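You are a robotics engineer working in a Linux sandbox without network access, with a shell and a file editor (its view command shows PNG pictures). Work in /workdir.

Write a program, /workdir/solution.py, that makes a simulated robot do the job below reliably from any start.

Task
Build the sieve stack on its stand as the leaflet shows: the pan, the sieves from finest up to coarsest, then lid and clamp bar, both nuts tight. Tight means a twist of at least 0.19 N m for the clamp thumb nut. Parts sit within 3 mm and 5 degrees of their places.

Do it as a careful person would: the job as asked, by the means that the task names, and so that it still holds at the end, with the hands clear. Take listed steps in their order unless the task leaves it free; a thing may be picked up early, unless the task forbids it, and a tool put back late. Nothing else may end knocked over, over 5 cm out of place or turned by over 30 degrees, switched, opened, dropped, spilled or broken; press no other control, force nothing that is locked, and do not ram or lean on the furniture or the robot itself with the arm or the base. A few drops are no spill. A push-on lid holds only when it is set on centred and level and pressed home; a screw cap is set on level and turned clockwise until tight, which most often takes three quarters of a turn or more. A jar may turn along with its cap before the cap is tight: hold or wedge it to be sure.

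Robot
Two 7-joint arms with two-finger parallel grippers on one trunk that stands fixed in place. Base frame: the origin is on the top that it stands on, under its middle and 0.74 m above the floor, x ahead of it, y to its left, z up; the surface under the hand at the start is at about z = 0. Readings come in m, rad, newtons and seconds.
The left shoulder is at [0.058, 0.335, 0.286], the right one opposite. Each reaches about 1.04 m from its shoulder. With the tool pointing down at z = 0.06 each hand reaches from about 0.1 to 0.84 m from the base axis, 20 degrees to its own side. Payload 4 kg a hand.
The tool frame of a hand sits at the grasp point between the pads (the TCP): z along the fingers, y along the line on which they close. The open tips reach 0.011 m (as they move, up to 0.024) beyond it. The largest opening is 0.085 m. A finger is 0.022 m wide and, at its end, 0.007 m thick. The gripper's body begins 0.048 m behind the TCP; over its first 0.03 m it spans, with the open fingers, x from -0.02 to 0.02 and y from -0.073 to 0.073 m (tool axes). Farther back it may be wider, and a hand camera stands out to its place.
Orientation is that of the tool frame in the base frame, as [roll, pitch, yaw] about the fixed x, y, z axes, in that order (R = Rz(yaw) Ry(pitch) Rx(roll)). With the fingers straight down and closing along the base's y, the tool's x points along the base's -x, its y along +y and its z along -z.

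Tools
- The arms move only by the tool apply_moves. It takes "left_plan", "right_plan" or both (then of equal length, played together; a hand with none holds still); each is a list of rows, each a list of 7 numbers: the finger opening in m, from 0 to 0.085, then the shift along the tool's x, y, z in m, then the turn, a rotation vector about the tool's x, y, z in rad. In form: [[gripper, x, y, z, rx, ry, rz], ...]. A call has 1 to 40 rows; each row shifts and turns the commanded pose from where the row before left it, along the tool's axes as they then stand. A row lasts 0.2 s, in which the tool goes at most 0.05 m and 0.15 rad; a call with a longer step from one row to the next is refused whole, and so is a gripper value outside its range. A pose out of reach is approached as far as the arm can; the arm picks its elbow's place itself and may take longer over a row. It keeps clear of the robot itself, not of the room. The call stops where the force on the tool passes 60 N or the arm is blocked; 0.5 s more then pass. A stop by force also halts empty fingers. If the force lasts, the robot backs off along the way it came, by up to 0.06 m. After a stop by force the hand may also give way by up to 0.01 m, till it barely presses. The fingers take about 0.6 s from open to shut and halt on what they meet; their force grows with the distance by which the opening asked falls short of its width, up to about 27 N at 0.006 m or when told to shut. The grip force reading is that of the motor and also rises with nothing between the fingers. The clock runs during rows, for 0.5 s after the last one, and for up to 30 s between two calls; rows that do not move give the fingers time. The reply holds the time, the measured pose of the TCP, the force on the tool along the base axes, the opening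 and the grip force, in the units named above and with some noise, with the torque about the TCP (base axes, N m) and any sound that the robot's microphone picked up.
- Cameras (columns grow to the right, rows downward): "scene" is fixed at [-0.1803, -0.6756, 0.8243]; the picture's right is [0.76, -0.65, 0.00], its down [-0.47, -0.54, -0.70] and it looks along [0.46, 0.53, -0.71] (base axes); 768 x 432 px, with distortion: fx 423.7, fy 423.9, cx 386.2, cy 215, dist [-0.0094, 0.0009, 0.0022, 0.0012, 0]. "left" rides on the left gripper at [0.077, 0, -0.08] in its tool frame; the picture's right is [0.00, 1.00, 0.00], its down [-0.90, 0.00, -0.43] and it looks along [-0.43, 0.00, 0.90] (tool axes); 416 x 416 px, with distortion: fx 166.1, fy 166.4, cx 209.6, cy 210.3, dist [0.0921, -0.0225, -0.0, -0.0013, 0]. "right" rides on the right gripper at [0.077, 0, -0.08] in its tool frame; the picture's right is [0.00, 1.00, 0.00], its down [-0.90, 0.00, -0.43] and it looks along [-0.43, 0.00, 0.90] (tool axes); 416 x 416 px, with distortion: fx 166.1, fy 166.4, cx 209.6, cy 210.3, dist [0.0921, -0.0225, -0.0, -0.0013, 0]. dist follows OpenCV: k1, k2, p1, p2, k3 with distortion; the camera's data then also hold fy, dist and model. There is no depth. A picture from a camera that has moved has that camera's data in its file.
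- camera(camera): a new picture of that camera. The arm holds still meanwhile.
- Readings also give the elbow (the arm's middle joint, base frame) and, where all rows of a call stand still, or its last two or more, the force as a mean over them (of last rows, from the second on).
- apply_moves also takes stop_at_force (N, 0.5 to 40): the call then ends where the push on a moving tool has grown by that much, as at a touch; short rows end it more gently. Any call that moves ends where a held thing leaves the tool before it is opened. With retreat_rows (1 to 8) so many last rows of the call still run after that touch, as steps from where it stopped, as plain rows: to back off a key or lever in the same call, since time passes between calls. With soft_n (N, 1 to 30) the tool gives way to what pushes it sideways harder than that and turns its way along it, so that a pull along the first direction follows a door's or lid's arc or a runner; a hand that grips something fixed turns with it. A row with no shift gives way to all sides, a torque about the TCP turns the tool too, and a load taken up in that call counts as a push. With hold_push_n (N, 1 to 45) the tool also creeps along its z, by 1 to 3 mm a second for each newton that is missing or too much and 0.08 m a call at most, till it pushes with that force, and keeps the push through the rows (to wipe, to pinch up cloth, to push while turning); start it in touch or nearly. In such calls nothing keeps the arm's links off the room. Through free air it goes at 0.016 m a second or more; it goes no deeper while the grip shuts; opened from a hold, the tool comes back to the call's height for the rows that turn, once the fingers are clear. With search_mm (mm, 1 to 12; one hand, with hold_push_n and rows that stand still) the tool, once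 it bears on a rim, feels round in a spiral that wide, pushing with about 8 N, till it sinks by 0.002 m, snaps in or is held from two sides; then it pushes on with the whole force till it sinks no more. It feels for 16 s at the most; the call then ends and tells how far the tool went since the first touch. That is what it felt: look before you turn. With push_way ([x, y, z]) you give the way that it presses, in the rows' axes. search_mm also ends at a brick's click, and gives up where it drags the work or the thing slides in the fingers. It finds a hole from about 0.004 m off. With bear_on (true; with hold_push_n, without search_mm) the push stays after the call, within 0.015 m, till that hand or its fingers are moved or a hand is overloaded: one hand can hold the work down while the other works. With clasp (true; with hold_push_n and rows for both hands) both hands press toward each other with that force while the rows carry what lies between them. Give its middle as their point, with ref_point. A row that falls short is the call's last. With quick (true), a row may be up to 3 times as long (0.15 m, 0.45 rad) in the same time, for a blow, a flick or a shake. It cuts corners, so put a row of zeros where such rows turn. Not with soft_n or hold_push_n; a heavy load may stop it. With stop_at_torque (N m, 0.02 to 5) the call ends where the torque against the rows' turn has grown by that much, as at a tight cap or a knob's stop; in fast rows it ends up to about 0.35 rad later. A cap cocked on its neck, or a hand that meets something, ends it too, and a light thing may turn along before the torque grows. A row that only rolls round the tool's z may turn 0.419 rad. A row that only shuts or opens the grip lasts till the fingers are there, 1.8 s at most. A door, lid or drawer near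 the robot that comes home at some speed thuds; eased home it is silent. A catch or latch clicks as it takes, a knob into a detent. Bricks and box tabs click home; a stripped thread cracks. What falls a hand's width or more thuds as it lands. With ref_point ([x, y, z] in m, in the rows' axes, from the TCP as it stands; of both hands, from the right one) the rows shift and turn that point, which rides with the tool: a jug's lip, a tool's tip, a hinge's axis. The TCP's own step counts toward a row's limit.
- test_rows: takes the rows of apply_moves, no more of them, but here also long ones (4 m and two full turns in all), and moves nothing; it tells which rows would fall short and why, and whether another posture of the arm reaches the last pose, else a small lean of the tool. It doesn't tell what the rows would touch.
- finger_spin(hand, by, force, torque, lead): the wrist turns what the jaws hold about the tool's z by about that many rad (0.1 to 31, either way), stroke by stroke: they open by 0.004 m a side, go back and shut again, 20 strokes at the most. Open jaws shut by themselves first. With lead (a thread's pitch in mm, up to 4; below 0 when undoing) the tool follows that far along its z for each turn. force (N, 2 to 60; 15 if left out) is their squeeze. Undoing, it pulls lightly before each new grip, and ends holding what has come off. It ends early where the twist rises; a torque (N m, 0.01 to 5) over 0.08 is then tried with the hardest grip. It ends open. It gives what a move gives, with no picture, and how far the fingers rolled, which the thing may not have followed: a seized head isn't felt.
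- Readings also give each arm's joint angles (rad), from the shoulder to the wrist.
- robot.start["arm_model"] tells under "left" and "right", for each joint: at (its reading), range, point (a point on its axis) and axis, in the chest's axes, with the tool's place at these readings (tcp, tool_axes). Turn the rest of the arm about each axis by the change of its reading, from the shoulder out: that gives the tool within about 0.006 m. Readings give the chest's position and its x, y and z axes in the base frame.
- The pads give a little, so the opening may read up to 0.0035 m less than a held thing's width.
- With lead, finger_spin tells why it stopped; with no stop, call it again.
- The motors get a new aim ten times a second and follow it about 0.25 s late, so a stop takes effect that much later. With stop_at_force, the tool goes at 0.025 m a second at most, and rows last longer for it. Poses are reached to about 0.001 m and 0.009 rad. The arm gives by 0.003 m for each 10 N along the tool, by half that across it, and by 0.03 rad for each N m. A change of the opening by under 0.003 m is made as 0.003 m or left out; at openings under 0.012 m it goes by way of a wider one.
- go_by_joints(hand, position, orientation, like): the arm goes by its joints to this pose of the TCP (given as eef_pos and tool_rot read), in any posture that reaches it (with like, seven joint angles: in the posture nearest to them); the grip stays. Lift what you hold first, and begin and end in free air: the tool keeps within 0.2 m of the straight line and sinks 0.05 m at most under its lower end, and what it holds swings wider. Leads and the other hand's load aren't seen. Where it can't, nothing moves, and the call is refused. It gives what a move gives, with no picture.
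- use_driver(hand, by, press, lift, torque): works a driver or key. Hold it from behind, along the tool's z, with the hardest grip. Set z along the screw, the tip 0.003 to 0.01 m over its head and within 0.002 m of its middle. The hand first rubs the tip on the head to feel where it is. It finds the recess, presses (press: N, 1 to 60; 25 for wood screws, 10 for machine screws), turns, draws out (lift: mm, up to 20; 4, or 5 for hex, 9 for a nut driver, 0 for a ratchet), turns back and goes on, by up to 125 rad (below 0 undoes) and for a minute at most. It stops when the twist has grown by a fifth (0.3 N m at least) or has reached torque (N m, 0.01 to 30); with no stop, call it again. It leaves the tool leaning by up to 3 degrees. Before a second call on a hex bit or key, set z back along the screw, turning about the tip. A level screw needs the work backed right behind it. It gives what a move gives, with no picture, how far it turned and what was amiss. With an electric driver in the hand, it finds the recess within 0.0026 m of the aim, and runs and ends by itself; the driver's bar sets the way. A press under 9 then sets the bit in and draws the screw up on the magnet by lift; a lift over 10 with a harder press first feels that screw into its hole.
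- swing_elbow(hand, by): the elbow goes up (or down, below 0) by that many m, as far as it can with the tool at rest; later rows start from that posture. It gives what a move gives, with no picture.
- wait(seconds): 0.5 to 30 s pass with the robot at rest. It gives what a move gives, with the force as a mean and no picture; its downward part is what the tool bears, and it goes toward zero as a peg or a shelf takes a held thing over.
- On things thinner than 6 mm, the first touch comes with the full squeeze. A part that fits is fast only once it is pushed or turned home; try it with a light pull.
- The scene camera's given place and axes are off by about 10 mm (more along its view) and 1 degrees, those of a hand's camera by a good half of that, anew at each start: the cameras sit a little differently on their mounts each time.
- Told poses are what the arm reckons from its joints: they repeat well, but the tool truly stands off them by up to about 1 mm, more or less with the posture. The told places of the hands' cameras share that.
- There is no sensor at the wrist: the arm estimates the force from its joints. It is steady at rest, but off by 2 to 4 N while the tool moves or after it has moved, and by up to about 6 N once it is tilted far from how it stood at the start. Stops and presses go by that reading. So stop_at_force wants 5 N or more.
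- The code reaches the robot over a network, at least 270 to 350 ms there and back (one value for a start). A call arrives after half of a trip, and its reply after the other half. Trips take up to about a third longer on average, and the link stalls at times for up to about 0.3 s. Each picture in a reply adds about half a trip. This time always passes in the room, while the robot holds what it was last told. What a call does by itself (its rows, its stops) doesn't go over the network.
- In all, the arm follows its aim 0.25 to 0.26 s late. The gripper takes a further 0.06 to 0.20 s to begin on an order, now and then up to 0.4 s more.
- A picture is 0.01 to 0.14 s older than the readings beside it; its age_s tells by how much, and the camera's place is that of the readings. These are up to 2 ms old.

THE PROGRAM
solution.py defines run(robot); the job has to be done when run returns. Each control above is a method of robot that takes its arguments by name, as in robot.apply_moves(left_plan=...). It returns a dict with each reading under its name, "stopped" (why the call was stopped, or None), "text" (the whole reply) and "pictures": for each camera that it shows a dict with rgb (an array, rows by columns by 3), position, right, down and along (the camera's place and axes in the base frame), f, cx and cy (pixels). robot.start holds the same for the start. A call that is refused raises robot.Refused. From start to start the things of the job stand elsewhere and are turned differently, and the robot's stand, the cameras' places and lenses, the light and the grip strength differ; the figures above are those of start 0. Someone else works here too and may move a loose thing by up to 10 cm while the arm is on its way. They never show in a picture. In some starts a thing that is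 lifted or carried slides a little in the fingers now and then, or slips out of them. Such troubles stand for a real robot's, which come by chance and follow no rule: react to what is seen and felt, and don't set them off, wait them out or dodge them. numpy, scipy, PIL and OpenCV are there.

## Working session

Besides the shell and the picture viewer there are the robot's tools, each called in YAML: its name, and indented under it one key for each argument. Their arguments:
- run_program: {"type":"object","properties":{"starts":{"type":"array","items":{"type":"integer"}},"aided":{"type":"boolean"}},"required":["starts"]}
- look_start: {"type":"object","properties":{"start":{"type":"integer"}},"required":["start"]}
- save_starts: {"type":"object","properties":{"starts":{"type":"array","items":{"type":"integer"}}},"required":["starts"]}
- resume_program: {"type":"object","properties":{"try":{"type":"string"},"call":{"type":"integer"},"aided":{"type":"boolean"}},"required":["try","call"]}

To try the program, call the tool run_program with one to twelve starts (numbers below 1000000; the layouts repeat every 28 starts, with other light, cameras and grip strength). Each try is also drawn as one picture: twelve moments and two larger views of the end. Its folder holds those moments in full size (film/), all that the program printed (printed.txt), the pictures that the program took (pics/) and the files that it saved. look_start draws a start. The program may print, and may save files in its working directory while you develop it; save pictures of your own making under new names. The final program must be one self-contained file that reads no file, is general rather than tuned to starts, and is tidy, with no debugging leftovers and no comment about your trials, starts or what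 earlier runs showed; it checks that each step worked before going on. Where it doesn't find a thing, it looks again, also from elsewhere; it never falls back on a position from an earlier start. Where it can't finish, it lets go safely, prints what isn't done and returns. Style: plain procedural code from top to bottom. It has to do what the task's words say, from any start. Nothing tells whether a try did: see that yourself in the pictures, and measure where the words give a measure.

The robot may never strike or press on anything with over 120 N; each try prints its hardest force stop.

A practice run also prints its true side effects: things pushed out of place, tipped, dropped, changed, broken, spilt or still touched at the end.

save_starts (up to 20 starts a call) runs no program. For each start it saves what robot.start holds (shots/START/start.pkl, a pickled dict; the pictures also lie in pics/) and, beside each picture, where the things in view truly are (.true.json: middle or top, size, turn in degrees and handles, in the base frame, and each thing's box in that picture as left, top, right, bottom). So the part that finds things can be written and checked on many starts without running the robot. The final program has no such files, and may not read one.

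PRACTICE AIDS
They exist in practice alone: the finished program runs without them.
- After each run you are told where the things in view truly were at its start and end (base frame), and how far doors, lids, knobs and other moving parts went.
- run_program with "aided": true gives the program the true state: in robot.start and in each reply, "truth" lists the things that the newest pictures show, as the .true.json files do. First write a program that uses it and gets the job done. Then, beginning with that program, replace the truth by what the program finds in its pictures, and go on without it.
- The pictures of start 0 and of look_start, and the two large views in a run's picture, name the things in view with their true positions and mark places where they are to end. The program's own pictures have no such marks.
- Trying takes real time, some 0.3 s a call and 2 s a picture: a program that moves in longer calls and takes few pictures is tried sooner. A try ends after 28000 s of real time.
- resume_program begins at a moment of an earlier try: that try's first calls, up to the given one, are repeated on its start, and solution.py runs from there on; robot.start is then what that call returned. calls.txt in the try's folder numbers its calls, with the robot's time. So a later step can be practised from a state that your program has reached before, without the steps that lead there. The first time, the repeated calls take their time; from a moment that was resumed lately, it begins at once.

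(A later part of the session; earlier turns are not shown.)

```bash
cd /workdir && cat dev/p4_grasp.py dev/p5_task.py
```

```text
# ------------------------------------------------------------------ choosing a grasp

GRIP_HEIGHT = {"ring": 0.036, "lid": 0.0365, "bar": 0.025, "nut": 0.0275}  # of the TCP over the underside
OPENING = {"ring": 0.024, "lid": 0.044, "bar": 0.054, "nut": 0.044}
HELD_WIDTH = {"ring": 0.005, "lid": 0.022, "bar": 0.036, "nut": 0.026}
# Where a part's middle may lie from the fingers: toward the camera's side, and along the closing line.
HOLDS = {"ring": np.array([[0, 0.0515], [0, -0.0515]]), "bar": np.array([[0, 0], [0.045, 0], [-0.045, 0]]),
         "lid": np.zeros((1, 2)), "nut": np.zeros((1, 2))}
HOVER = 0.07
SNUG = -0.002  # the least room for a way down; the spheres are larger than the hand
LEANS = np.array([0, 0.2, -0.2, 0.4, -0.4, 0.6, -0.6, 0.8, -0.8])
ALL_ROUND = np.arange(24) * np.pi / 12


def grip_pose(kind, pos, yaw, hold, lean):
    """Tool pose that holds a part at pos."""
    rot = pointing_down(yaw, lean)
    height = GRIP_HEIGHT[kind] + FINGER_TIP * (np.cos(lean) - 1) + 0.011 * abs(np.sin(lean))
    aside = np.einsum("...ij,...j->...i", pointing_down(yaw)[..., :2], HOLDS[kind][hold])
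    return pos + np.multiply.outer(height, UP) - aside - 0.017 * rot[..., 2] * [1, 1, 0], rot


def approaches(hand, name, pos, yaws, top, leave_out):
    """Ways for one hand to come straight down from top above to the part at pos, the best first."""
    kind = kind_of(name)
    choices = np.meshgrid(yaws, range(len(HOLDS[kind])), LEANS, [0, 0.3, -0.3, 0.6, -0.6])
    yaw, hold, lean, swivel = (choice.ravel() for choice in choices)
    tcp, rot = grip_pose(kind, pos, yaw, hold, lean)
    shape = hand_spheres(OPENING[kind])
    room = np.full(len(yaw), 0.028)
    for height in np.linspace(0, top, int(top / 0.036) + 2):
        joints = inverse(hand, tcp + height * UP, rot, swivel)
        joints[room < SNUG] = np.nan
        room = np.minimum(room, clearance(hand, joints, shape, leave_out, low=True))
    roomy = (room > 0.003) & (clearance(hand, joints, shape, [name]) > 0.017)
    reserve = np.minimum(joints - JOINT_LOW, JOINT_HIGH - joints).min(1).clip(0, 0.35)
    cost = (4 * abs(lean) + 1.5 * abs(swivel) - 60 * room - 600 * np.minimum(room - 0.003, 0) - 2 * reserve
            + 0.1 * abs(joints[:, 6]) + 0.3 * abs(joints[:, 0]))
    return [dict(hand=hand, yaw=yaw[i], hold=hold[i], lean=lean[i], swivel=swivel[i], joints=joints[i], cost=cost[i],
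                 roomy=roomy[i], top=top) for i in np.argsort(cost) if room[i] > SNUG]


def best_ways(name, pos, yaws, top, leave_out):
    """The ways of both hands, the best first: those with room to spare if there are any."""
    ways = [way for hand in HANDS for way in approaches(hand, name, pos, yaws, top, leave_out)]
    return sorted([way for way in ways if way["roomy"]] or ways, key=lambda way: way["cost"])


def seat_of(name):
    """Where the middle of a part's underside comes to rest when it is set on."""
    if name in NUTS:
        return rod_places()[NUTS.index(name)] + THREAD_TOP * UP
    height = PLATE_TOP + min(ORDER.index(name), len(RINGS)) * RING_STEP + LID_TOP * (name == "bar")
    return things["stand"]["pos"] + height * UP


def placings(name):
    """Ways to bring a part down to its seat. The bar is held in the middle, and so that the camera sees its top."""
    kind, seat = kind_of(name), seat_of(name)
    yaws = things["stand"]["yaw"] + {"ring": np.add.outer([0, np.pi], [0, 0.2, -0.2, 0.4, -0.4]).ravel(),
                                     "bar": np.array([0, np.pi])}.get(kind, ALL_ROUND)
    leave_out = state["placed"] + [name] + ["rods"] * (kind == "nut")
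    ways = best_ways(name, seat, yaws, ROD_TOP + 0.03 - seat[2], leave_out)
    return [way for way in ways if kind != "bar" or (way["hold"] == 0 and way["lean"] > -0.5)]


def on_stand(pos):
    """Whether a point lies over the stand's plate."""
    return prism_distance(pos * [1, 1, 0], prisms(ORDER))[0] < 0.008


def pickings(name):
    """Ways to come down to a part where it lies."""
    thing = things[name]
    if on_stand(thing["pos"]):
        return placings(name)
    yaws = thing["yaw"] + np.array([0, np.pi]) if thing["kind"] == "bar" else ALL_ROUND
    return best_ways(name, thing["pos"], yaws, HOVER, [name])


def pair_up(picks, puts):
    """Picks and puts that go with the same grip, the best first."""
    best = {}
    for put in reversed(puts):
        best[put["hand"], put["hold"], put["lean"]] = put
    pairs = [(pick, best[grip]) for pick in picks if (grip := (pick["hand"], pick["hold"], pick["lean"])) in best]
    return sorted(pairs, key=lambda pair: pair[0]["cost"] + pair[1]["cost"]
                  + 0.5 * norm((pair[0]["joints"] - pair[1]["joints"]) * JOINT_COST))


# ------------------------------------------------------------------ taking a part

ASKEW = np.diag([0.004, 0.004, 0.004, 0.06, 0.06, 0.02])  # the play of a part that may lie tilted
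ON_ROD = level_play(0.0004, height=0.0005)  # and that of a nut on its rod


def track(view, name):
    """Corrects the place of a part from a close picture. Returns its tilt, and raises if it isn't there."""
    thing = things[name]
    guess = thing["kind"], thing["pos"], turn(2, thing["yaw"])
    pos, axes, match, _ = fit(view, *guess, level_play(0.005, 0.04 * (thing["kind"] == "bar")))
    if match < 0.7 and (tilted := fit(view, *guess, ASKEW))[2] > max(match + 0.15, 0.62):
        pos, axes, match, _ = tilted
    if match < 0.55 or norm(pos - thing["pos"]) > 0.015:
        raise RuntimeError(f"the {name} isn't where it was seen")
    thing.update(pos=pos, yaw=yaw_of(axes))
    return axes @ turn(2, -thing["yaw"])


def check_identity(view, name):
    """Makes sure from close up that a ring is the right one, and sets the names right if it isn't."""
    misfits = dict(zip(ROUND, round_misfits(view, table_pixels(view), things[name]["pos"])))
    best = min((other for other in RINGS[len(state["placed"]):] if other in things), key=misfits.get)
    if misfits[name] > misfits[best] + 0.3:
        things[name], things[best] = things[best], things[name]
        raise RuntimeError(f"what was taken for the {name} is the {best}")


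def follow_grip(view):
    """Follows the held part if it has slid in the fingers. Returns whether it shows there."""
    held, (pos, rot) = state["held"], view["tool"]
    kind, across = held["kind"], np.cross(rot[:, 1], UP)
    part, axes = pos + rot @ held["offset"], rot @ held["axes"]
    arm = part - pos - 0.017 * rot[:, 2]
    loose, gain = (0.3, 0.2) if kind == "nut" else (1, 0.08)
    play = np.array([[0, 0, 0.003, 0, 0, 0], [*(0.001 * loose * across), 0, 0, 0]]
                    + [[*np.cross(spin, arm), *spin] for spin in (0.04 * loose * rot[:, 1], 0.01 * across)])
    best = match_at(view, kind, part, axes)[0]
    for width in (1, 3):
        new_part, new_axes, match, _ = fit(view, kind, part, axes, width * play)
        if match > max(best + gain, 0.5):
            held.update(offset=(new_part - pos) @ rot, axes=rot.T @ new_axes)
            best = match
        if best > 0.65:
            break
    return best > 0.45


def check_grip(view):
    if not follow_grip(view):
        raise RuntimeError(f"the {state['held']['name']} doesn't show where it should in the fingers")


def come_over(way, kind):
    """Brings an empty hand to the top of its way down, open for a kind of part."""
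    hand = way["hand"]
    park(HANDS[hand == "left"])
    set_fingers(hand, OPENING[kind])
    travel(hand, way["joints"])
    state["low"] = hand


def reach_down(name, hand, pos, rot):
    if move(hand, pos, rot, step=0.005, stop_at_force=8):
        raise RuntimeError(f"the fingers met something over the {name}")


def take_hold(name, way):
    """Grips a part where it lies."""
    hand, thing = way["hand"], things[name]
    kind, yaw = thing["kind"], way["yaw"] - thing["yaw"]
    come_over(way, kind)
    for height in (0.028, 0):
        view = take_picture(hand)
        tilt = track(view, name)
        if kind == "ring" and height and not on_stand(thing["pos"]):
            check_identity(view, name)
        pos, rot = grip_pose(kind, np.zeros(3), thing["yaw"] + yaw, way["hold"], way["lean"])
        pos, rot = thing["pos"] + tilt @ pos, tilt @ rot
        if not height:
            move(hand, pos + 0.026 * tilt[:, 2], rot)
        reach_down(name, hand, pos + height * tilt[:, 2], rot)
    width = set_fingers(hand, 0.0)
    if abs(width - HELD_WIDTH[kind]) > 0.003:
        raise RuntimeError(f"the fingers shut to {width:.4f} m on the {name}")
    view = take_picture(hand)
    pos, rot = view["tool"]
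    centred = thing["pos"] + rot[:, 1] * (HOLDS[kind][way["hold"]][1] - (thing["pos"] - pos) @ rot[:, 1])
    along_pads = np.cross(rot[:, 1], tilt[:, 2])
    axes = tilt @ turn(2, yaw_of(tilt.T @ rot))
    part, axes, _, _ = fit(view, kind, centred, axes, [[*(0.001 * along_pads), 0, 0, 0]])
    state["held"] = dict(way, name=name, kind=kind, width=width, offset=(part - pos) @ rot, axes=rot.T @ axes)
    del things[name]
    check_grip(view)


def pick_up(name, way):
    """Grips a part and lifts it to the top of its way, or less where the trunk is close."""
    take_hold(name, way)
    hand = way["hand"]
    pos, rot = tool_pose(hand)
    heights = np.linspace(0.03, way["top"], 9)
    joints = inverse(hand, pos + heights[:, None] * UP, rot, way["swivel"])
    room = clearance(hand, joints, tool_shape(hand), ORDER + ["rods", "stand"], low=True)
    free = np.logical_and.accumulate(room >= min(room[0], 0.015) - 0.002)
    rise(hand, way["top"] if on_stand(pos) else heights[free][-1])
    state["low"] = None


# ------------------------------------------------------------------ putting it down

def level_pose(way, pos):
    """Tool pose that has the held part level at pos."""
    held = state["held"]
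    rot = pointing_down(way["yaw"], way["lean"])
    rot = Rotation.align_vectors([UP], [rot @ held["axes"][:, 2]])[0].as_matrix() @ rot
    if held["kind"] == "bar":
        rot = turn(2, wrap(way["yaw"] - yaw_of(rot @ held["axes"]), np.pi)) @ rot
    return pos - rot @ held["offset"], rot


def held_place():
    """Where the middle of the held part's underside is."""
    pos, rot = tool_pose(state["held"]["hand"])
    return pos + rot @ state["held"]["offset"]


def carry(way):
    """Brings the held part to the top of its way down."""
    travel(way["hand"], way["joints"])
    state["low"] = way["hand"]


def line_up(way, pos):
    """Brings the held part exactly to pos close by, correcting by pictures."""
    hand = way["hand"]
    for last in (False, False, False, True):
        check_grip(take_picture(hand))
        tcp, rot = level_pose(way, pos)
        askew = Rotation.from_matrix(tool_pose(hand)[1] @ rot.T).magnitude()
        if last or (norm((held_place() - pos) * [1, 1, 0.3]) < 0.0005 and askew < 0.007):
            return
        move(hand, tcp, rot, step=0.01)


def lower(way, pos, step=0.002, force=6):
    """Lowers the held part toward pos till it touches. Returns whether it did."""
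    return bool(move(way["hand"], *level_pose(way, pos), step=step, stop_at_force=force))


def touch_down(way, pos, force=6):
    """Lowers the held part till it bears on something above pos. Returns the height at which it does."""
    if not lower(way, pos, force=force):
        raise RuntimeError(f"the {state['held']['name']} found nothing to rest on")
    follow_grip(take_picture(way["hand"]))
    return held_place()[2]


def let_go():
    """Opens the fingers and notes where the part was left."""
    held, pos = state["held"], held_place()
    things[held["name"]] = dict(kind=held["kind"], pos=pos, yaw=yaw_of(tool_pose(held["hand"])[1] @ held["axes"]))
    state["held"] = None
    set_fingers(held["hand"], OPENING[held["kind"]])


def withdraw():
    """Lifts a hand that is down among the parts straight up into the open."""
    hand = state["low"]
    if hand:
        pos = tool_pose(hand)[0]
        rise(hand, max((0.3 if on_stand(pos) else 0.11) - pos[2], 0.01))
        state["low"] = None


def free_spots(kind):
    """Bare places on the table with room for a part, those near the stand first."""
    places = level_points(GRID[::16, ::16].reshape(-1, 2), 0.01).astype(float)
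    room = np.minimum(prism_distance(places, prisms()).min(1),
                      np.minimum(map_value(state["to_tall"], places), -map_value(state["to_table"], places) - 0.03))
    places = places[room > sum(OUTLINE[kind][:3:2]) + 0.025] * [1, 1, 0]
    return places[np.argsort(norm(places - things["stand"]["pos"]))]


def resting_ways(hand, name, spot):
    """Roomy ways to set a part down at a spot on the table."""
    return [dict(way, spot=spot) for way in approaches(hand, name, spot, ALL_ROUND, HOVER, [name]) if way["roomy"]]


def set_down(way, upright=True):
    """Sets the held part on the free spot of way."""
    name = state["held"]["name"]
    carry(way)
    if upright:
        follow_grip(take_picture(way["hand"]))
    if not lower(way, way["spot"] + 0.03 * UP, 0.005, 10):
        lower(way, way["spot"] - 0.008 * UP, 0.003)
    let_go()
    things[name]["pos"][2] = 0
    withdraw()


def put_back():
    """Sets the held part down on the nearest free spot."""
    held = state["held"]
    spots = free_spots(held["kind"])
    for spot in spots[np.argsort(norm(spots - held_place()))][:60]:
        pairs = pair_up([held], resting_ways(held["hand"], held["name"], spot))
        if pairs:
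            return set_down(pairs[0][1])
    raise RuntimeError(f"no place to set the {held['name']} down")


def hand_over(name, picks, puts):
    """Moves a part to a spot on the table from which one hand can both take it and seat it."""
    thing, hands = things[name], sorted({pick["hand"] for pick in picks})
    for spot in free_spots(thing["kind"])[:60]:
        pairs = pair_up(picks, [way for hand in hands for way in resting_ways(hand, name, spot)])
        if pairs:
            things[name] = dict(thing, pos=spot, yaw=pairs[0][1]["yaw"])
            onward = pair_up(pickings(name), puts)
            things[name] = thing
            if onward:
                pick_up(name, pairs[0][0])
                return set_down(pairs[0][1])
    raise RuntimeError(f"no way to bring the {name} to the stand")


# ------------------------------------------------------------------ righting a fallen nut

# The rims of a nut's wheel and collar about the wheel's middle, and how high that is at each tilt of rest.
NUT_RIMS = np.vstack([circle(NUT_OUT, 0.005, 24), circle(NUT_OUT, -0.0045, 24), circle(0.007, -0.0105, 12)])[:, :3]
NUT_RESTS = {0.0: 0.0105, 0.87: 0.0125, np.pi / 2: 0.013, np.pi: 0.0055}


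def nut_outline(view, place):
    """The convex outline (px) of the brass patch nearest to a place on the table."""
    patches = cv2.findContours(brass_pixels(view, 3), cv2.RETR_EXTERNAL, cv2.CHAIN_APPROX_SIMPLE)[0]
    outlines = [cv2.convexHull(one).astype(np.float32) / 3 - 1 / 3 for one in patches if cv2.contourArea(one) > 900]
    if not outlines:
        raise RuntimeError("the nut isn't where it was seen")
< truncated lines 334-438 >
...rn take_picture(hand)
    raise RuntimeError("no free view of the stand")


def move_stand(pos, yaw):
    """Notes that the stand has come to stand elsewhere, with all that is on it."""
    yaw = things["stand"]["yaw"] + wrap(yaw - things["stand"]["yaw"], np.pi)
    things["stand"].update(pos=pos * [1, 1, 0], yaw=yaw)
    for name in state["placed"]:
        things[name].update(pos=np.r_[seat_of(name)[:2], things[name]["pos"][2]], yaw=yaw)


def search_stand(view):
    """Looks all over a picture for the stand, which isn't where it was; raises to have the step begun anew."""
    name = (["stand"] + [name for name in state["placed"] if name in ROUND])[-1]
    kind, yaws = "lid" if name == "lid" else "ring", things["stand"]["yaw"] + np.arange(-3, 4) * 0.25
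    steps = level_points(np.stack(np.meshgrid(*[np.arange(-4, 5) * 0.03] * 2), -1).reshape(-1, 2), 0)
    rims = sorted((fit(view, kind, things[name]["pos"] + step, np.eye(3), level_play(0.012)) for step in steps),
                  key=lambda result: -result[2])
    pos, axes, match, _ = max((fit(view, "stand", rim[0] * [1, 1, 0], turn(2, yaw), level_play(0.003, 0.1))
                               for rim in rims[:8] for yaw in yaws), key=lambda result: result[2])
    if match > 0.3:
        move_stand(pos, yaw_of(axes))
    raise RuntimeError("the stand isn't where it was seen")


def find_top(way):
    """Measures the uppermost part on the stand, nuts aside. Returns it, and how far off its noted place was."""
    top = things[(["stand"] + [name for name in state["placed"] if name not in NUTS])[-1]]
    view = look_down_on(way, top["pos"], 0.295)
    play = level_play(0.003, 0.03) if top["kind"] in ("stand", "bar") else level_play(0.002)
    pos, axes, match, _ = fit(view, top["kind"], top["pos"], turn(2, top["yaw"]), play)
    shift = norm(pos - top["pos"])
    if match < 0.42 or shift > 0.012:
        search_stand(view)
    if shift > 0.003:
        move_stand(pos, yaw_of(axes) if top["kind"] == "bar" else things["stand"]["yaw"])
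    top.update(pos=pos, yaw=yaw_of(axes))
    return top, shift


def find_rod(way, rod, play):
    """The place of a rod near rod, measured on its tip; None if that doesn't show."""
    pos, _, match, _ = fit(look_down_on(way, rod + ROD_TOP * UP, 0.285), "rod", rod, np.eye(3), level_play(play))
    return pos if match > 0.5 and norm(pos - rod) < 3 * play else None


def measure_stand(way):
    """Measures the top of the stack and both rods with the hand that is to work there."""
    find_top(way)
    for _ in range(2):
        first, second = (find_rod(way, rod, 0.002) for rod in rod_places())
        if first is not None and second is not None and abs(norm(first - second) - 2 * ROD_SPAN) < 0.002:
            return things["stand"].update(pos=(first + second) / 2, yaw=np.arctan2(*(first - second)[1::-1]))
    search_stand(look_down_on(way, things["stand"]["pos"], 0.33))


def check_seat(hand, name, seat):
    """Makes sure by a picture that a part which has been let go lies level and at its seat."""
    thing = things[name]
    play = ON_ROD if name in NUTS else ASKEW / 2
    pos, axes, match, _ = fit(take_picture(hand), thing["kind"], seat, turn(2, thing["yaw"]), play)
    if match < 0.5 or norm((pos - seat) * [1, 1, 0.7]) > 0.003 or axes[2, 2] < np.cos(0.06 if name == "lid" else 0.04):
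        raise RuntimeError(f"the {name} doesn't sit right")
    thing["pos"] = np.r_[pos[:2], seat[2]]


# ------------------------------------------------------------------ building the stack

# Where to try next, in steps from the aim, when a part doesn't go in.
SEARCH = np.vstack([np.zeros(3), np.zeros(3), circle(1, 0, 6)[:, :3], circle(1.8, 0, 8)[:, :3]])


def centre_and_let_go(way):
    """Slides the held, nested part to the stand's axis within its play and leaves it there."""
    name = state["held"]["name"]
    line_up(way, np.r_[seat_of(name)[:2], held_place()[2] + 0.0005])
    let_go()
    check_seat(way["hand"], name, seat_of(name))


def seat_round(name, way):
    """Nests the held pan, sieve or lid on top of the stack."""
    hand = way["hand"]
    top, shift = find_top(way)
    if shift > 0.002:
        measure_stand(way)
    seat = seat_of(name)
    aim = seat + (top["pos"] - seat) * [0.6, 0.6, 0]
    carry(way)
    check_grip(take_picture(hand))
    move(hand, *level_pose(way, aim + way["top"] * UP))
    if lower(way, aim + 0.013 * UP, 0.01, 10):
        raise RuntimeError(f"the {name} met something on its way down")
    for offset in SEARCH:
        line_up(way, aim + 0.0015 * offset + 0.013 * UP)
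        if touch_down(way, aim + 0.0015 * offset - 0.008 * UP) < seat[2] + 0.0025:
            return centre_and_let_go(way)
        rise(hand, 0.008)
    raise RuntimeError(f"the {name} doesn't go in")


def centre_lid(way):
    """Sees to it that the lid's knob stands midway between the rods, where the bar's hole will come."""
    for last in (False, False, True):
        measure_stand(way)
        if last or norm(things["lid"]["pos"] - seat_of("lid")) < 0.0008:
            return
        grip = min(placings("lid"), key=lambda one: 9 * (one["hand"] != way["hand"]) + one["cost"]
                   + abs(wrap(one["yaw"] - way["yaw"])))
        state["placed"].remove("lid")
        take_hold("lid", grip)
        centre_and_let_go(grip)
        state["placed"].append("lid")
        withdraw()


def thread_on(way, aim, step, depth):
    """Lowers the held part over the rods' tips by depth at least, feeling about in steps where it sits up on them."""
    hand, above = way["hand"], (ROD_TOP + 0.005) * UP
    carry(way)
    check_grip(take_picture(hand))
    move(hand, *level_pose(way, aim + above))
    for offset in SEARCH:
        line_up(way, aim + step * offset + above)
        lower(way, aim + step * offset + (ROD_TOP - depth - 0.002) * UP)
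        check_grip(take_picture(hand))
        if held_place()[2] < ROD_TOP - depth:
            return
        move(hand, *level_pose(way, held_place() * [1, 1, 0] + above), step=0.005)
    raise RuntimeError(f"the {state['held']['name']} doesn't go over the rods")


def seat_bar(way):
    """Threads the held bar on both rods and the knob, and lays it on the lid."""
    seat = seat_of("bar")
    way = dict(way, yaw=way["yaw"] + wrap(things["stand"]["yaw"] - way["yaw"], np.pi))
    thread_on(way, (seat + things["lid"]["pos"]) * [0.5, 0.5, 0], 0.0008, 0.012)
    if touch_down(way, np.r_[held_place()[:2], seat[2] - 0.008], 9) > seat[2] + 0.003:
        raise RuntimeError("the bar sticks on the rods")
    let_go()
    check_seat(way["hand"], "bar", seat)


def seat_nut(name, way):
    """Sets the held nut on its rod, down to the start of the thread."""
    bar, _ = find_top(way)
    holes = [(bar["pos"] + turn(2, bar["yaw"]) @ [side * ROD_SPAN, 0, 0]) * [1, 1, 0] for side in (1, -1)]
    hole = nearest(holes, seat_of(name), [1, 1, 0])
    tip = find_rod(way, hole, 0.0005)
    rod = hole if tip is None else tip
    thread_on(way, rod, 0.001, 0.005)
    if touch_down(way, np.r_[held_place()[:2], THREAD_TOP - 0.008]) > THREAD_TOP + 0.004:
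        raise RuntimeError(f"the {name} sticks on its rod")
    let_go()
    check_seat(way["hand"], name, rod + THREAD_TOP * UP)


def install(name):
    """One go at bringing a part from where it lies to its seat."""
    for _ in range(2):
        picks, puts = pickings(name), placings(name)
        pairs = pair_up(picks, puts)
        if pairs:
            break
        hand_over(name, picks, puts)
    else:
        raise RuntimeError(f"no way to bring the {name} to the stand")
    pick, put = pairs[0]
    if name not in NUTS and not on_stand(things[name]["pos"]):
        (centre_lid if name == "bar" else measure_stand)(put)
    pick_up(name, pick)
    if name == "bar":
        seat_bar(put)
    elif name in NUTS:
        seat_nut(name, put)
    else:
        seat_round(name, put)
    state["placed"].append(name)
    withdraw()


def lies_on_stack(name):
    """Looks from close up whether a lost part lies on the stack, and notes its place if so."""
    things.pop(name, None)
    kind, seat, yaw = kind_of(name), seat_of(name), things["stand"]["yaw"]
    for way in placings(name)[:1]:
        come_over(way, kind)
        move(way["hand"], *grip_pose(kind, seat + 0.045 * UP, way["yaw"], way["hold"], way["lean"]), stop_at_force=8)
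        pos, _, match, _ = fit(take_picture(way["hand"]), kind, seat, turn(2, yaw), ON_ROD if kind == "nut" else ASKEW)
        withdraw()
        if match > 0.62 and pos[2] > seat[2] - 0.005:
            things[name] = dict(kind=kind, pos=pos, yaw=yaw)
    return name in things


def free_hands(kind):
    """After a mishap: puts down what is still held, and lifts the hand clear."""
    held = state["held"]
    if held and reading(held["hand"], "gripper_width") < 0.4 * held["width"]:
        state.update(held=None, low=held["hand"])
    if state["low"] and not state["held"]:
        set_fingers(state["low"], OPENING[kind])
    withdraw()
    if state["held"]:
        put_back()


def recover(name, try_stack):
    """After a mishap: frees the hands and finds the part again."""
    around = held_place() if state["held"] else things.get(name, things["stand"])["pos"]
    free_hands(kind_of(name))
    around = things[name]["pos"] if name in things else around
    if not (try_stack and on_stand(around) and lies_on_stack(name)):
        find_again(name, around)
        if name in NUTS:
            set_upright(name)


def stack_up():
    """Seats the parts in the leaflet's order, trying each again after a mishap."""
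    mishaps = 0
    while len(state["placed"]) < len(ORDER):
        name = ORDER[len(state["placed"])]
        try:
            if mishaps:
                recover(name, try_stack=mishaps % 3 != 0)
            install(name)
            mishaps = 0
        except RuntimeError as trouble:
            mishaps += 1
            if mishaps > 9:
                raise
            print(f"{trouble}; trying again")


# ------------------------------------------------------------------ clamping

def over_nut(name):
    """Measures a nut that sits on its rod, and brings an open hand upright over it. Returns that way."""
    nut = things[name]
    ways = [way for way in best_ways(name, nut["pos"], ALL_ROUND, 0.045, state["placed"] + ["rods"])
            if way["lean"] == 0 and abs(way["joints"][6]) < 0.6]
    if not ways:
        raise RuntimeError(f"no way to turn the {name}")
    posture_of = {hand: reading(hand, "joint angles") for hand in HANDS}
    way = min(ways, key=lambda one: one["cost"] + norm((one["joints"] - posture_of[one["hand"]]) * JOINT_COST))
    pos, _, match, _ = fit(look_down_on(way, nut["pos"], 0.295), "nut", nut["pos"], np.eye(3), level_play(0.002))
    if match < 0.45 or norm(pos - nut["pos"]) > 0.006:
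        search_stand(look_down_on(way, things["stand"]["pos"], 0.33))
    nut["pos"] = pos
    come_over(way, "nut")
    return way


def turn_nut(name, angle, torque, squeeze, lowest):
    """One go at turning a nut down, following its height. Returns whether the twist rose to torque."""
    nut, way = things[name], over_nut(name)
    hand, grip = way["hand"], grip_pose("nut", nut["pos"] + 0.0015 * UP, way["yaw"], 0, 0)
    if move(hand, *grip, step=0.01, stop_at_force=10):
        raise RuntimeError(f"the fingers met something over the {name}")
    take_picture(hand)
    move(hand, *grip)
    stop = command("finger_spin", hand=hand, by=angle, torque=torque, force=squeeze, lead=1000 * THREAD_PITCH)
    nut["pos"][2] = max(nut["pos"][2] - THREAD_PITCH * state["reading"]["fingers rolled"] / (2 * np.pi), lowest)
    seen, _, match, _ = fit(take_picture(hand), "nut", nut["pos"], np.eye(3), level_play(0.0003, height=0.003))
    if match > 0.5 and seen[2] > nut["pos"][2] + 0.003:  # the nut hasn't followed the fingers
        nut["pos"][2] = seen[2]
    withdraw()
    return "torque" in (stop or "")


def screw_down(name, tighten):
    """Runs a nut down to the bar and, with tighten, on till the twist shows that it is tight."""
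    nut, torque = things[name], TWIST
    snug = seat_of("bar")[2] + BAR_TOP - 0.0015
    for _ in range(12):
        to_go = 2 * np.pi * (nut["pos"][2] - snug) / THREAD_PITCH
        if not tighten and to_go < 1:
            return
        try:
            free_hands("nut")
            angle = float(np.clip(to_go + 6 * tighten, 4 * tighten, 12))
            rose = turn_nut(name, angle, torque, 15 if to_go > 4 else 40, snug - 0.001)
        except RuntimeError as trouble:
            print(f"{trouble}; trying again")
            continue
        if rose and nut["pos"][2] < snug + 0.004:
            return
        if to_go < 1:  # the fingers slip on the nut
            torque = max(torque - 0.04, LEAST_TWIST)
    raise RuntimeError(f"the {name} doesn't get tight")


def clamp():
    """Runs one nut down first, so that the other can't lever the bar up, then tightens them by turns."""
    first, second = NUTS
    screw_down(first, tighten=False)
    for name in (second, first, second, first):
        screw_down(name, tighten=True)


# ------------------------------------------------------------------ the job

def begin(robot):
    """Starts with nothing known but the room that the arms themselves take up."""
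    things.clear()
    state.update(robot=robot, reading=robot.start, held=None, low=None, placed=[], pictured={}, table_tone={},
                 edges={}, mount={}, mounts={hand: [] for hand in HANDS},
                 opening={hand: 0.085 for hand in HANDS}, correction={hand: np.zeros(6) for hand in HANDS})
    for layer, kind in (("bare", bool), ("footprint", bool), ("looks", int)):
        state[layer] = np.zeros(GRID.shape[:2], kind)
    for hand in HANDS:
        centres, radii = arm_spheres(hand, posture(hand), hand_spheres(0.085))
        for centre, radius in zip([SHOULDER[hand], *centres], [0.06, *radii]):
            state["footprint"] |= norm(GRID - centre[:2].astype(np.float32)) < radius


def get_bearings():
    """Maps the table, calibrates both hand cameras, and goes over the pictures again with them."""
    views = survey()
    for hand in HANDS:
        calibrate(hand)
    state["bare"][:] = False
    for view in views:
        add_to_map(view)
    identify([one for view in views for one in sightings(view)])
    update_map()


def run(robot):
    """Does the job, or as much of it as can be done, and ends with both hands empty and clear."""
    begin(robot)
    try:
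        get_bearings()
        stack_up()
        clamp()
        print("The stack is built and both nuts are tight.")
    except Exception as trouble:
        print(f"Stopped: {trouble}. Not done: {', '.join(ORDER[len(state['placed']):] + ['tightening the nuts'])}.")
    try:
        free_hands(kind_of(ORDER[min(len(state["placed"]), len(ORDER) - 1)]))
        for hand in HANDS:
            park(hand)
    except Exception as trouble:
        print(f"The arms stay where they are: {trouble}.")
```

```bash
cd /workdir && cat dev/p2_see.py dev/aid.py; cat tmp/load.py tmp/b7.py
```

```text
# ------------------------------------------------------------------ pictures

def camera_pose(view, correction=None):
    """Place of the camera and its axes as rows, with the correction of its mount."""
    shift, spin = np.split(state["correction"][view["hand"]] if correction is None else correction, 2)
    return view["place"] + shift @ view["axes"], Rotation.from_rotvec(spin).as_matrix() @ view["axes"]


def project(view, points, pose=None):
    """Pixels of points. Those behind or far beside the camera come to lie outside the picture."""
    place, axes = camera_pose(view) if pose is None else pose
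    local = (points - place.astype(points.dtype)) @ axes.T.astype(points.dtype)
    depth = np.maximum(local[..., 2], 1e-4)
    x, y = np.clip(local[..., 0] / depth, -9, 9), np.clip(local[..., 1] / depth, -9, 9)
    k1, k2, p1, p2, k3 = view["dist"]
    r2 = np.minimum(x * x + y * y, 3.6)
    gain = 1 + r2 * (k1 + r2 * (k2 + r2 * k3))
    (fx, _, cx), (_, fy, cy), _ = view["lens"].tolist()
    return np.stack([(x * gain + 2 * p1 * x * y + p2 * (r2 + 2 * x * x)) * fx + cx,
                     (y * gain + 2 * p2 * x * y + p1 * (r2 + 2 * y * y)) * fy + cy], -1)


def sample(layer, pixels, method=cv2.INTER_LINEAR):
    flat = pixels.reshape(-1, pixels.shape[-2], 2).astype(np.float32)
    return cv2.remap(layer, flat, None, method).reshape(pixels.shape[:-1] + layer.shape[2:])


def sight_range(view):
    """How far each pixel sees before the robot itself is in the way, 9 m at the most."""
    hand, size = view["hand"], view["rgb"].shape[0]
    place, axes = camera_pose(view)
    pixels = np.stack(np.meshgrid(*[np.arange(2.0, size, 4)] * 2), -1).reshape(-1, 1, 2)
    rays = np.c_[cv2.undistortPoints(pixels, view["lens"], np.array(view["dist"]))[:, 0], np.ones(len(pixels))] @ axes
    rays /= norm(rays)[:, None]
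    balls = [MAST, [[x, 0, 0.09, 0.042] for x in np.linspace(-0.09, 0.055, 5)] + [[0, 0, 0.03, 0.048]]]
    for arm in HANDS:
        spheres = np.c_[arm_spheres(arm, reading(arm, "joint angles"), hand_spheres(0.085))]
        column = [[*SHOULDER[arm][:2], z, 0.055] for z in np.arange(1, 8) * 0.04]
        balls += [spheres[:11] if arm == hand else spheres, column]
    balls = np.vstack(balls)
    ahead = rays @ (balls[:, :3] - place).T
    hit = (ahead > 0) & (norm(balls[:, :3] - place) ** 2 - ahead ** 2 < balls[:, 3] ** 2)
    mask = np.where(hit, ahead, 9).min(1).astype(np.float32).reshape(size // 4, -1).repeat(4, 0).repeat(4, 1)
    half = float(reading(hand, "gripper_width")) / 2
    tip = FINGER_TIP - 0.013 * (half / 0.0425) ** 3
    finger = np.array([[0.012, 0, -0.044], [0.012, 0.6 * half, -0.044], [-0.011, half, tip],
                       [0.012, half, tip], [0.012, half + 0.009, tip], [0.012, half + 0.01, tip - 0.036],
                       [0.012, half + 0.022, tip - 0.036], [0.012, 0.055 + 0.55 * half, -0.06 + 0.3 * half],
                       [0.012, 0.06, -0.075], [0.012, 0, -0.075]])
    pos, rot = view["tool"]
    for side in (1, -1):
        outline = np.rint(project(view, pos + finger * [1, side, 1] @ rot.T)).astype(np.int32)
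        cv2.fillPoly(mask, [outline], 0)
        cv2.polylines(mask, [outline], True, 0, 5 if state["correction"][hand].any() else 25)
    mask[:2] = mask[-2:] = mask[:, :2] = mask[:, -2:] = 0
    return mask


def make_view(hand, picture):
    """A picture with its camera's data, the tool's pose, and which pixels the robot leaves open."""
    axes = Rotation.from_matrix([picture["right"], picture["down"], picture["along"]]).as_matrix()
    place = np.array(picture["position"], float)
    pos, rot = read_pose(hand)
    state["mounts"][hand].append(np.r_[axes @ (pos - place), Rotation.from_matrix(axes @ rot).as_rotvec()])
    mount = np.mean(state["mounts"][hand], 0)
    to_tool, tool_axes = state["mount"][hand] = mount[:3], Rotation.from_rotvec(mount[3:]).as_matrix()
    view = dict(hand=hand, rgb=picture["rgb"].astype(np.float32), place=place, axes=axes,
                tool=(place + to_tool @ axes, axes.T @ tool_axes), dist=[float(k) for k in picture["dist"]],
                lens=np.array([[picture["f"], 0, picture["cx"]], [0, picture["fy"], picture["cy"]], [0, 0, 1.0]]))
    view["range"] = sight_range(view)
    view["open"] = (view["range"] > 8).astype(np.float32)
    state["pictured"][hand] = view["tool"]
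    return view


def take_picture(hand):
    return make_view(hand, state["robot"].camera(camera=hand)["pictures"][hand])


def tones(rgb):
    """Two colour ratios and the brightness, all as logarithms."""
    red, green, blue = np.moveaxis(np.log(rgb + 6), -1, 0)
    return np.stack([green - red, blue - green, green], -1)


def table_pixels(view):
    """1 where the picture shows bare table. Its tone is the commonest one that is clearly not grey."""
    tone = tones(cv2.GaussianBlur(view["rgb"], (0, 0), 0.8))
    usual = state["table_tone"].get(view["hand"])
    if usual is None:
        alike = (view["open"] > 0) & (tone[..., 0] > 0.08) & (abs(tone[..., 1]) < 0.2) & (tone[..., 2] > 4)
    else:
        alike = (view["open"] > 0) & (abs(tone - usual) < [0.1, 0.05, 0.8]).all(-1)
    view["table_tone"] = np.median(tone[alike], 0) if usual is None or alike.sum() > 5000 else usual
    state["table_tone"].setdefault(view["hand"], view["table_tone"])
    off = tone - view["table_tone"]
    return ((abs(off[..., 0] - 0.06) < 0.17) & (abs(off[..., 1]) < 0.08) & (off[..., 2] > -1.2)) * view["open"]


def level_points(places, height):
    return np.concatenate([places, np.full_like(places[..., :1], height)], -1)


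def add_to_map(view):
    """Notes where a picture shows bare table, and which places it has looked at."""
    pixels = project(view, level_points(GRID, 0))
    bare = (sample(table_pixels(view), pixels) > 0.7).astype(np.uint8)
    bare = cv2.morphologyEx(bare, cv2.MORPH_OPEN, np.ones((5, 5))) > 0
    distance = norm(level_points(GRID, 0) - view["place"].astype(np.float32))
    state["bare"] |= bare & (distance < 0.9)
    near = (sample(view["open"], pixels) > 0.5) & (distance < 0.66)
    state["looks"] += near * np.where(bare, 9, 1)


def signed_distance(inside):
    """Distance to a region of the map, negative within it."""
    inside = inside.astype(np.uint8)
    return (cv2.distanceTransform(1 - inside, cv2.DIST_L2, 5) - cv2.distanceTransform(inside, cv2.DIST_L2, 5)) * CELL


def update_map():
    """Works out where the arms may go: over the table, and low only where no tall thing may stand."""
    _, labels, stats, _ = cv2.connectedComponentsWithStats(state["bare"].astype(np.uint8))
    bare = (stats[labels, cv2.CC_STAT_AREA] * CELL ** 2 > 0.02) & (labels > 0)
    table = np.zeros(bare.shape, np.uint8)
    cv2.fillConvexPoly(table, cv2.convexHull(cv2.findNonZero((bare | state["footprint"]).astype(np.uint8))), 1)
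    state["to_table"] = signed_distance(table)
    state["to_bounds"] = -state["to_table"]
    for row in prisms():
        bare |= prism_distance(level_points(GRID, row[6]), row[None])[..., 0] < 0.015
    disc = cv2.getStructuringElement(cv2.MORPH_ELLIPSE, (29, 29))
    state["to_tall"] = signed_distance(cv2.morphologyEx((~bare & (table > 0)).astype(np.uint8), cv2.MORPH_OPEN, disc))


def best_outlook(wanted):
    """The hand and posture from which most of the wanted places on the table can be seen."""
    best = []
    for hand in HANDS:
        joints = random_postures(hand, 700, (0.33, 0.48), (-0.1, 0.6))
        joints = joints[clearance(hand, joints, tool_shape(hand)) > 0.03]
        _, _, pos, rot = forward(hand, joints)
        to_tool, tool_axes = state["mount"][hand]
        local = (wanted - pos[:, None]) @ rot @ tool_axes.T + to_tool
        across, down = local[..., 0] / abs(local[..., 2]), local[..., 1] / abs(local[..., 2])
        count = ((local[..., 2] > 0) & (abs(across) < 1.05) & (abs(down + 0.5) < 0.58) & (norm(local) < 0.62)).sum(1)
        effort = norm((joints - reading(hand, "joint angles")) * JOINT_COST)
        best += [(count[i] / (3 + effort[i]), count[i], hand, joints[i]) for i in range(len(joints))]
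    return max(best, key=lambda option: option[0])[1:]


# ---- development wrapper
import pickle,time,sys,traceback,zlib
np.set_printoptions(precision=4,suppress=True,linewidth=170)
LOGF=open('log.txt','w',buffering=1)
def log(*a):
    __builtins__['print'](f"{state['reading']['t']:7.1f} #{NC[0]}",*a,file=LOGF) if isinstance(__builtins__,dict) else __builtins__.print(f"{state['reading']['t']:7.1f} #{NC[0]}",*a,file=LOGF)
_print=print
def print(*a): log('PRINT',*a);_print(*[str(x)[:150] for x in a])
KNOWN=('hardest press','stops so far','t:','left_','right_','chest','left joints','right joints')
NC=[0];NP=[0];TR=[None]
_command=command
def command(control,**a):
    s=_command(control,**a);r=state['reading'];NC[0]+=1
    tx=[l for l in r['text'].split('\n') if not l.startswith(KNOWN) and l!=s]
    if control=='finger_spin': log('   spin',a,{k:v for k,v in r.items() if not k.startswith(('left','right','chest','text','truth','pictures'))},reading(a['hand'],'eef_pos'),reading(a['hand'],'moment'))
    if s and 'as much as was asked' in s and not tx: log('   touch')
    elif s or tx: log('   ',control,'STOP',s,tx)
    return s
VF=open('views.pkl','wb')
def take_picture(hand):
    r=state['robot'].camera(camera=hand);NC[0]+=1;NP[0]+=1;TR[0]=r.get('truth')
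    p=dict(r['pictures'][hand]);p['rgb']=cv2.imencode('.png',p['rgb'])[1]
    pickle.dump((NC[0],hand,{k:v for k,v in state['reading'].items() if k not in('pictures','arm_model','truth','text')},p,r.get('truth'),state['correction'][hand],state['held'],things,state['placed']),VF);VF.flush()
    return make_view(hand,r['pictures'][hand])
def true_near(kind,c):
    key={'ring':('sieve','pan'),'rod':('stand',)}.get(kind,(kind,))
    T=[t for t in TR[0] or [] if t['name'].split()[-1] in key]
    return min(T,key=lambda t:norm(np.array(t['centre'])-c)) if T else None
_fit=fit
def fit(view,kind,pos,axes,play):
    o=_fit(view,kind,pos,axes,play);who=sys._getframe(1).f_code.co_name
    if who not in('sightings','<genexpr>','<listcomp>','mount_from','search_stand','follow_grip','fallen_fits','how_it_lies'):
        c=o[0]+o[1][:,2]*{'ring':.0135,'lid':.016,'nut':.008,'bar':.006}.get(kind,.117);t=true_near(kind,c);e=''
        if t:
            tc=np.array(t['centre'])
            if kind=='rod':
                u=turn(2,np.radians(t['yaw']))[:,0]*ROD_SPAN;tc=min(tc+u,tc-u,key=lambda p:norm(p-c))
            e=f"err {((c-tc)*1000).round(1)} tilt {t['tilt']}"
        R=view['tool'][1] if who=='fit_in_hand' else np.eye(3)
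        log(f"   fit {who} {kind} d {((o[0]-pos)@R*1000).round(1)} r {(Rotation.from_matrix(o[1]@axes.T).as_rotvec()@R).round(3)} m {o[2]:.2f} seen {o[3]:.2f} {e}")
    return o
def _wrap(name,show):
    f=globals()[name]
    def g(*a,**k):
        t0=time.process_time()
        try: o=f(*a,**k)
        except RuntimeError as e: log(name,'RAISED',e);raise
        log(name,show(o,*a,**k),f"cpu {time.process_time()-t0:.1f}");return o
    globals()[name]=g
def _things(*a):
    T=state['robot'].start.get('truth') or [];TR[0]=T;out=[]
    for n,th in things.items():
        t=true_near(th['kind'],th['pos']);out.append(f"{n} {th['pos'][:2].round(3)}"+(f" e{1000*norm(np.array(t['centre'][:2])-th['pos'][:2]):.0f}" if t else ''))
    return '; '.join(out)
def _map(*a):
    im=np.dstack([state['bare']*120+(state['to_table']<0)*60,np.minimum(state['looks'],3)*60,(state['to_tall']<0)*255]).astype(np.uint8)
    cv2.imwrite('map.png',im[::-1]);pickle.dump(({k:(v.astype(np.float16) if k.startswith('to_') else v) for k,v in state.items() if k not in('robot','reading','looks')},things),open('map.pkl','wb'));return _things()
_wrap('survey',lambda o:f"{len(o)} views");_wrap('get_bearings',_map)
_wrap('mount_from',lambda o,v,m:f"{o:.2f} {state['correction'][v[0]['hand']]}")
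_wrap('pick_up',lambda o,n,w:f"{n} {w['hand']} hold {w['hold']} lean {w['lean']} w {state['held']['width']} off {state['held']['offset']} q {w['joints'].round(2)}")
_wrap('lower',lambda o,w,p,*a,**k:f"{o} at {held_place()} - aim {((held_place()-p)*1000).round(1)} F {reading(w['hand'],'ft_force')}")
_wrap('line_up',lambda o,w,p:f"{((held_place()-p)*1000).round(2)} {Rotation.from_matrix(tool_pose(w['hand'])[1]@level_pose(w,p)[1].T).as_rotvec().round(4)} F {reading(w['hand'],'ft_force')}")
_cg=follow_grip
def follow_grip(v):
    h=state['held'];a,b=h['offset'],h['axes'];pos,R=v['tool'];m0=match_at(v,h['kind'],pos+R@a,R@b)[0];o=_cg(v)
    c=pos+R@(h['offset']+h['axes'][:,2]*{'ring':.013,'lid':.016,'nut':.008,'bar':.006}[h['kind']]);t=true_near(h['kind'],c)
    e=f"err {((c-t['centre'])*1000).round(1)} tilt {t['tilt']}" if t else ''
    if h['offset'] is not a: log('SLID',h['name'],((h['offset']-a)*1000).round(1),Rotation.from_matrix(h['axes']@b.T).as_rotvec().round(3),f"m {m0:.2f} {match_at(v,h['kind'],pos+R@h['offset'],R@h['axes'])[0]:.2f}",e)
    else: log(f'   grip m {m0:.2f}',e)
    return o
_wrap('install',lambda o,n:f"DONE {n}");_wrap('hand_over',lambda o,n,*a:f"{n} {things[n]['pos']}");_wrap('find_again',lambda o,n,a:f"{n} {things[n]['pos']}")
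_wrap('measure_stand',lambda o,w:f"{w['hand']} {things['stand']['pos']} {things['stand']['yaw']:.4f}");_wrap('lies_on_stack',lambda o,n:f'{n} {o}');_wrap('search_stand',lambda *a:'');_wrap('grow_route',lambda o,*a:len(o));_wrap('put_back',lambda o:'');_wrap('centre_lid',lambda o,w:f"{((things['lid']['pos']-seat_of('lid'))*1000).round(2)}")
_wrap('screw_down',lambda o,n,tighten:f"{n} {o} {things[n]['pos']}")
_run=run
def run(robot):
    pickle.dump({k:v for k,v in robot.start.items()},open('start.pkl','wb'))
    try: _run(robot)
    except Exception: log(traceback.format_exc());raise
def _tb(name):
    f=globals()[name]
    def g(*a,**k):
        try: return f(*a,**k)
        except RuntimeError: raise
        except Exception: log(traceback.format_exc());raise
    globals()[name]=g
for _n in('get_bearings','stack_up','clamp','free_hands'): _tb(_n)
_wrap('how_it_lies',lambda o,n:f"{n} {o} true {[(t['centre'],t['tilt']) for t in TR[0] or [] if 'nut' in t['name']]}");_wrap('plan_roll',lambda o,*a:[(w['hand'],round(w['yaw'],2),w['lean'],w.get('spot'),w['roomy']) for w in o]);_wrap('set_upright',lambda *a:'')
import sys,pickle,cv2,numpy as np,importlib.util
sys.path.insert(0,'/workdir/tmp')
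import clean as S
np.set_printoptions(precision=4,suppress=True,linewidth=170)
def stream(run):
    f=open(f'/workdir/runs/{run}/views.pkl','rb')
    while True:
        try: yield pickle.load(f)
        except EOFError: return
def setup(run):
    st=pickle.load(open(f'/workdir/runs/{run}/start.pkl','rb'))
    class R: start=st; Refused=Exception
    S.begin(R)
    for h in S.HANDS:
        if h in st['pictures']: S.table_pixels(S.make_view(h,st['pictures'][h]))
    try:
        s,th=pickle.load(open(f'/workdir/runs/{run}/map.pkl','rb'))
        S.state.update({k:(v.astype(np.float32) if k.startswith('to_') else v) for k,v in s.items()});S.things.update(th)
    except FileNotFoundError: pass
    return st
def restore(rec):
    n,hand,rd,p,truth,corr,held,th,placed=rec[:9]
    S.state['reading']=rd;S.state['correction'][hand]=corr;S.state['held']=held;S.things.clear();S.things.update(th);S.state['placed']=placed
    p=dict(p);p['rgb']=cv2.imdecode(p['rgb'],1)
    return S.make_view(hand,p)
def overlay(view,items,path,scale=3,crop=None):
    im=cv2.resize(view['rgb'][...,::-1].clip(0,255).astype(np.uint8),None,fx=scale,fy=scale,interpolation=cv2.INTER_CUBIC)
    for (kind,pos,axes),col in zip(items,[(0,0,255),(0,255,0),(255,0,0),(0,255,255)]*5):
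        for x,y in (S.project(view,pos+S.EDGES[kind][0][:,:3]@axes.T)+.5)*scale-.5: cv2.circle(im,(int(round(x)),int(round(y))),1,col,-1)
    if crop: im=im[crop[1]*scale:crop[3]*scale,crop[0]*scale:crop[2]*scale]
    if path: cv2.imwrite(path,im)
    return im
from load import *
import time
T=pickle.load(open('truth.pkl','rb'));setup('015_start1');rng=np.random.default_rng(int(sys.argv[1]))
S.state['reading']=dict(S.state['reading'])
for h in S.HANDS: S.state['reading'][h+'_joint angles']=S.PARKED;S.state['reading'][h+'_gripper_width']=.03
class Done(Exception): pass
def pu(name,way): raise Done(way)
S.pick_up=pu
def status(name,puts):
    picks=S.pickings(name)
    if not picks: return 'NOPICK',None
    pairs=S.pair_up(picks,puts);t='' if picks[0]['roomy'] else 'tight'
    if pairs: return t,pairs[0][0]
    try: S.hand_over(name,picks,puts)
    except Done as d: return 'ho'+t,d.args[0]
    except RuntimeError: return 'NOHO',None
for L in map(int,sys.argv[1:]):
    t0=time.time();t=T[L];S.things.clear();S.state['placed']=[]
    for n,(p,y) in t.items():
        if n!='leaflet': S.things[n]=dict(kind=S.kind_of(n),pos=np.r_[p,0],yaw=y)
    p,y=t['leaflet'];G=S.level_points(S.GRID,.01)
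    S.state['to_tall']=S.signed_distance(S.prism_distance(G,np.array([[*p,y,.11,.06,0,0,1]]))[...,0]<0)
    side=L in(1,7,11,16,18,22,26,27)
    P=np.array([v[0] for v in t.values()])
    box=(S.GRID[...,1]<.45)&(S.GRID[...,1]>-.45)&(S.GRID[...,0]>-.25)&(S.GRID[...,0]<1.05) if side else (S.GRID[...,0]<p[0]+.13)&(S.GRID[...,0]>-.15)&(abs(S.GRID[...,1])<.72)
    S.state['to_table']=S.signed_distance(box);S.state['to_bounds']=-S.state['to_table']
    out=[]
    for n in S.ORDER:
        puts=S.placings(n)
        if not puts or not puts[0]['roomy']: out.append(f'{n}:PUT{len(puts)}')
        s,w=status(n,puts)
        if s or w['lean']: out.append(f"{n}:{s}{w['lean'] if w else ''}")
        home=S.things[n]['pos'].copy()
        for _ in range(20):
            q=home+S.turn(2,rng.uniform(0,7))@[rng.uniform(.04,.1),0,0];k=S.kind_of(n)
            pts=q+[0,0,.005]+(np.linspace(-.086,.086,7)[:,None]*S.turn(2,S.things[n]['yaw'])[:,0] if k=='bar' else np.zeros((1,3)))
            r={'bar':.02,'nut':.013}.get(k,.053)
            if S.prism_distance(pts,S.prisms([n])).min()>r+.01 and min(S.map_value(S.state['to_tall'],pts).min(),S.map_value(S.state['to_bounds'],pts).min())>r+.01:
                S.things[n]['pos']=q;s,w=status(n,puts)
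                if s.isupper() or 'tight' in s: out.append(f"[moved {n} {q[:2].round(2)} {s}]")
                break
        S.things[n].update(pos=S.seat_of(n),yaw=S.things['stand']['yaw']);S.state['placed'].append(n)
    for n in S.NUTS:
        W=[w for w in S.best_ways(n,S.things[n]['pos'],S.ALL_ROUND,.045,S.state['placed']+['rods']) if w['lean']==0 and abs(w['joints'][6])<.6]
        if not W: out.append('NOSPIN '+n)
    print(L,*out,f'{time.time()-t0:.0f}s',flush=True)
```

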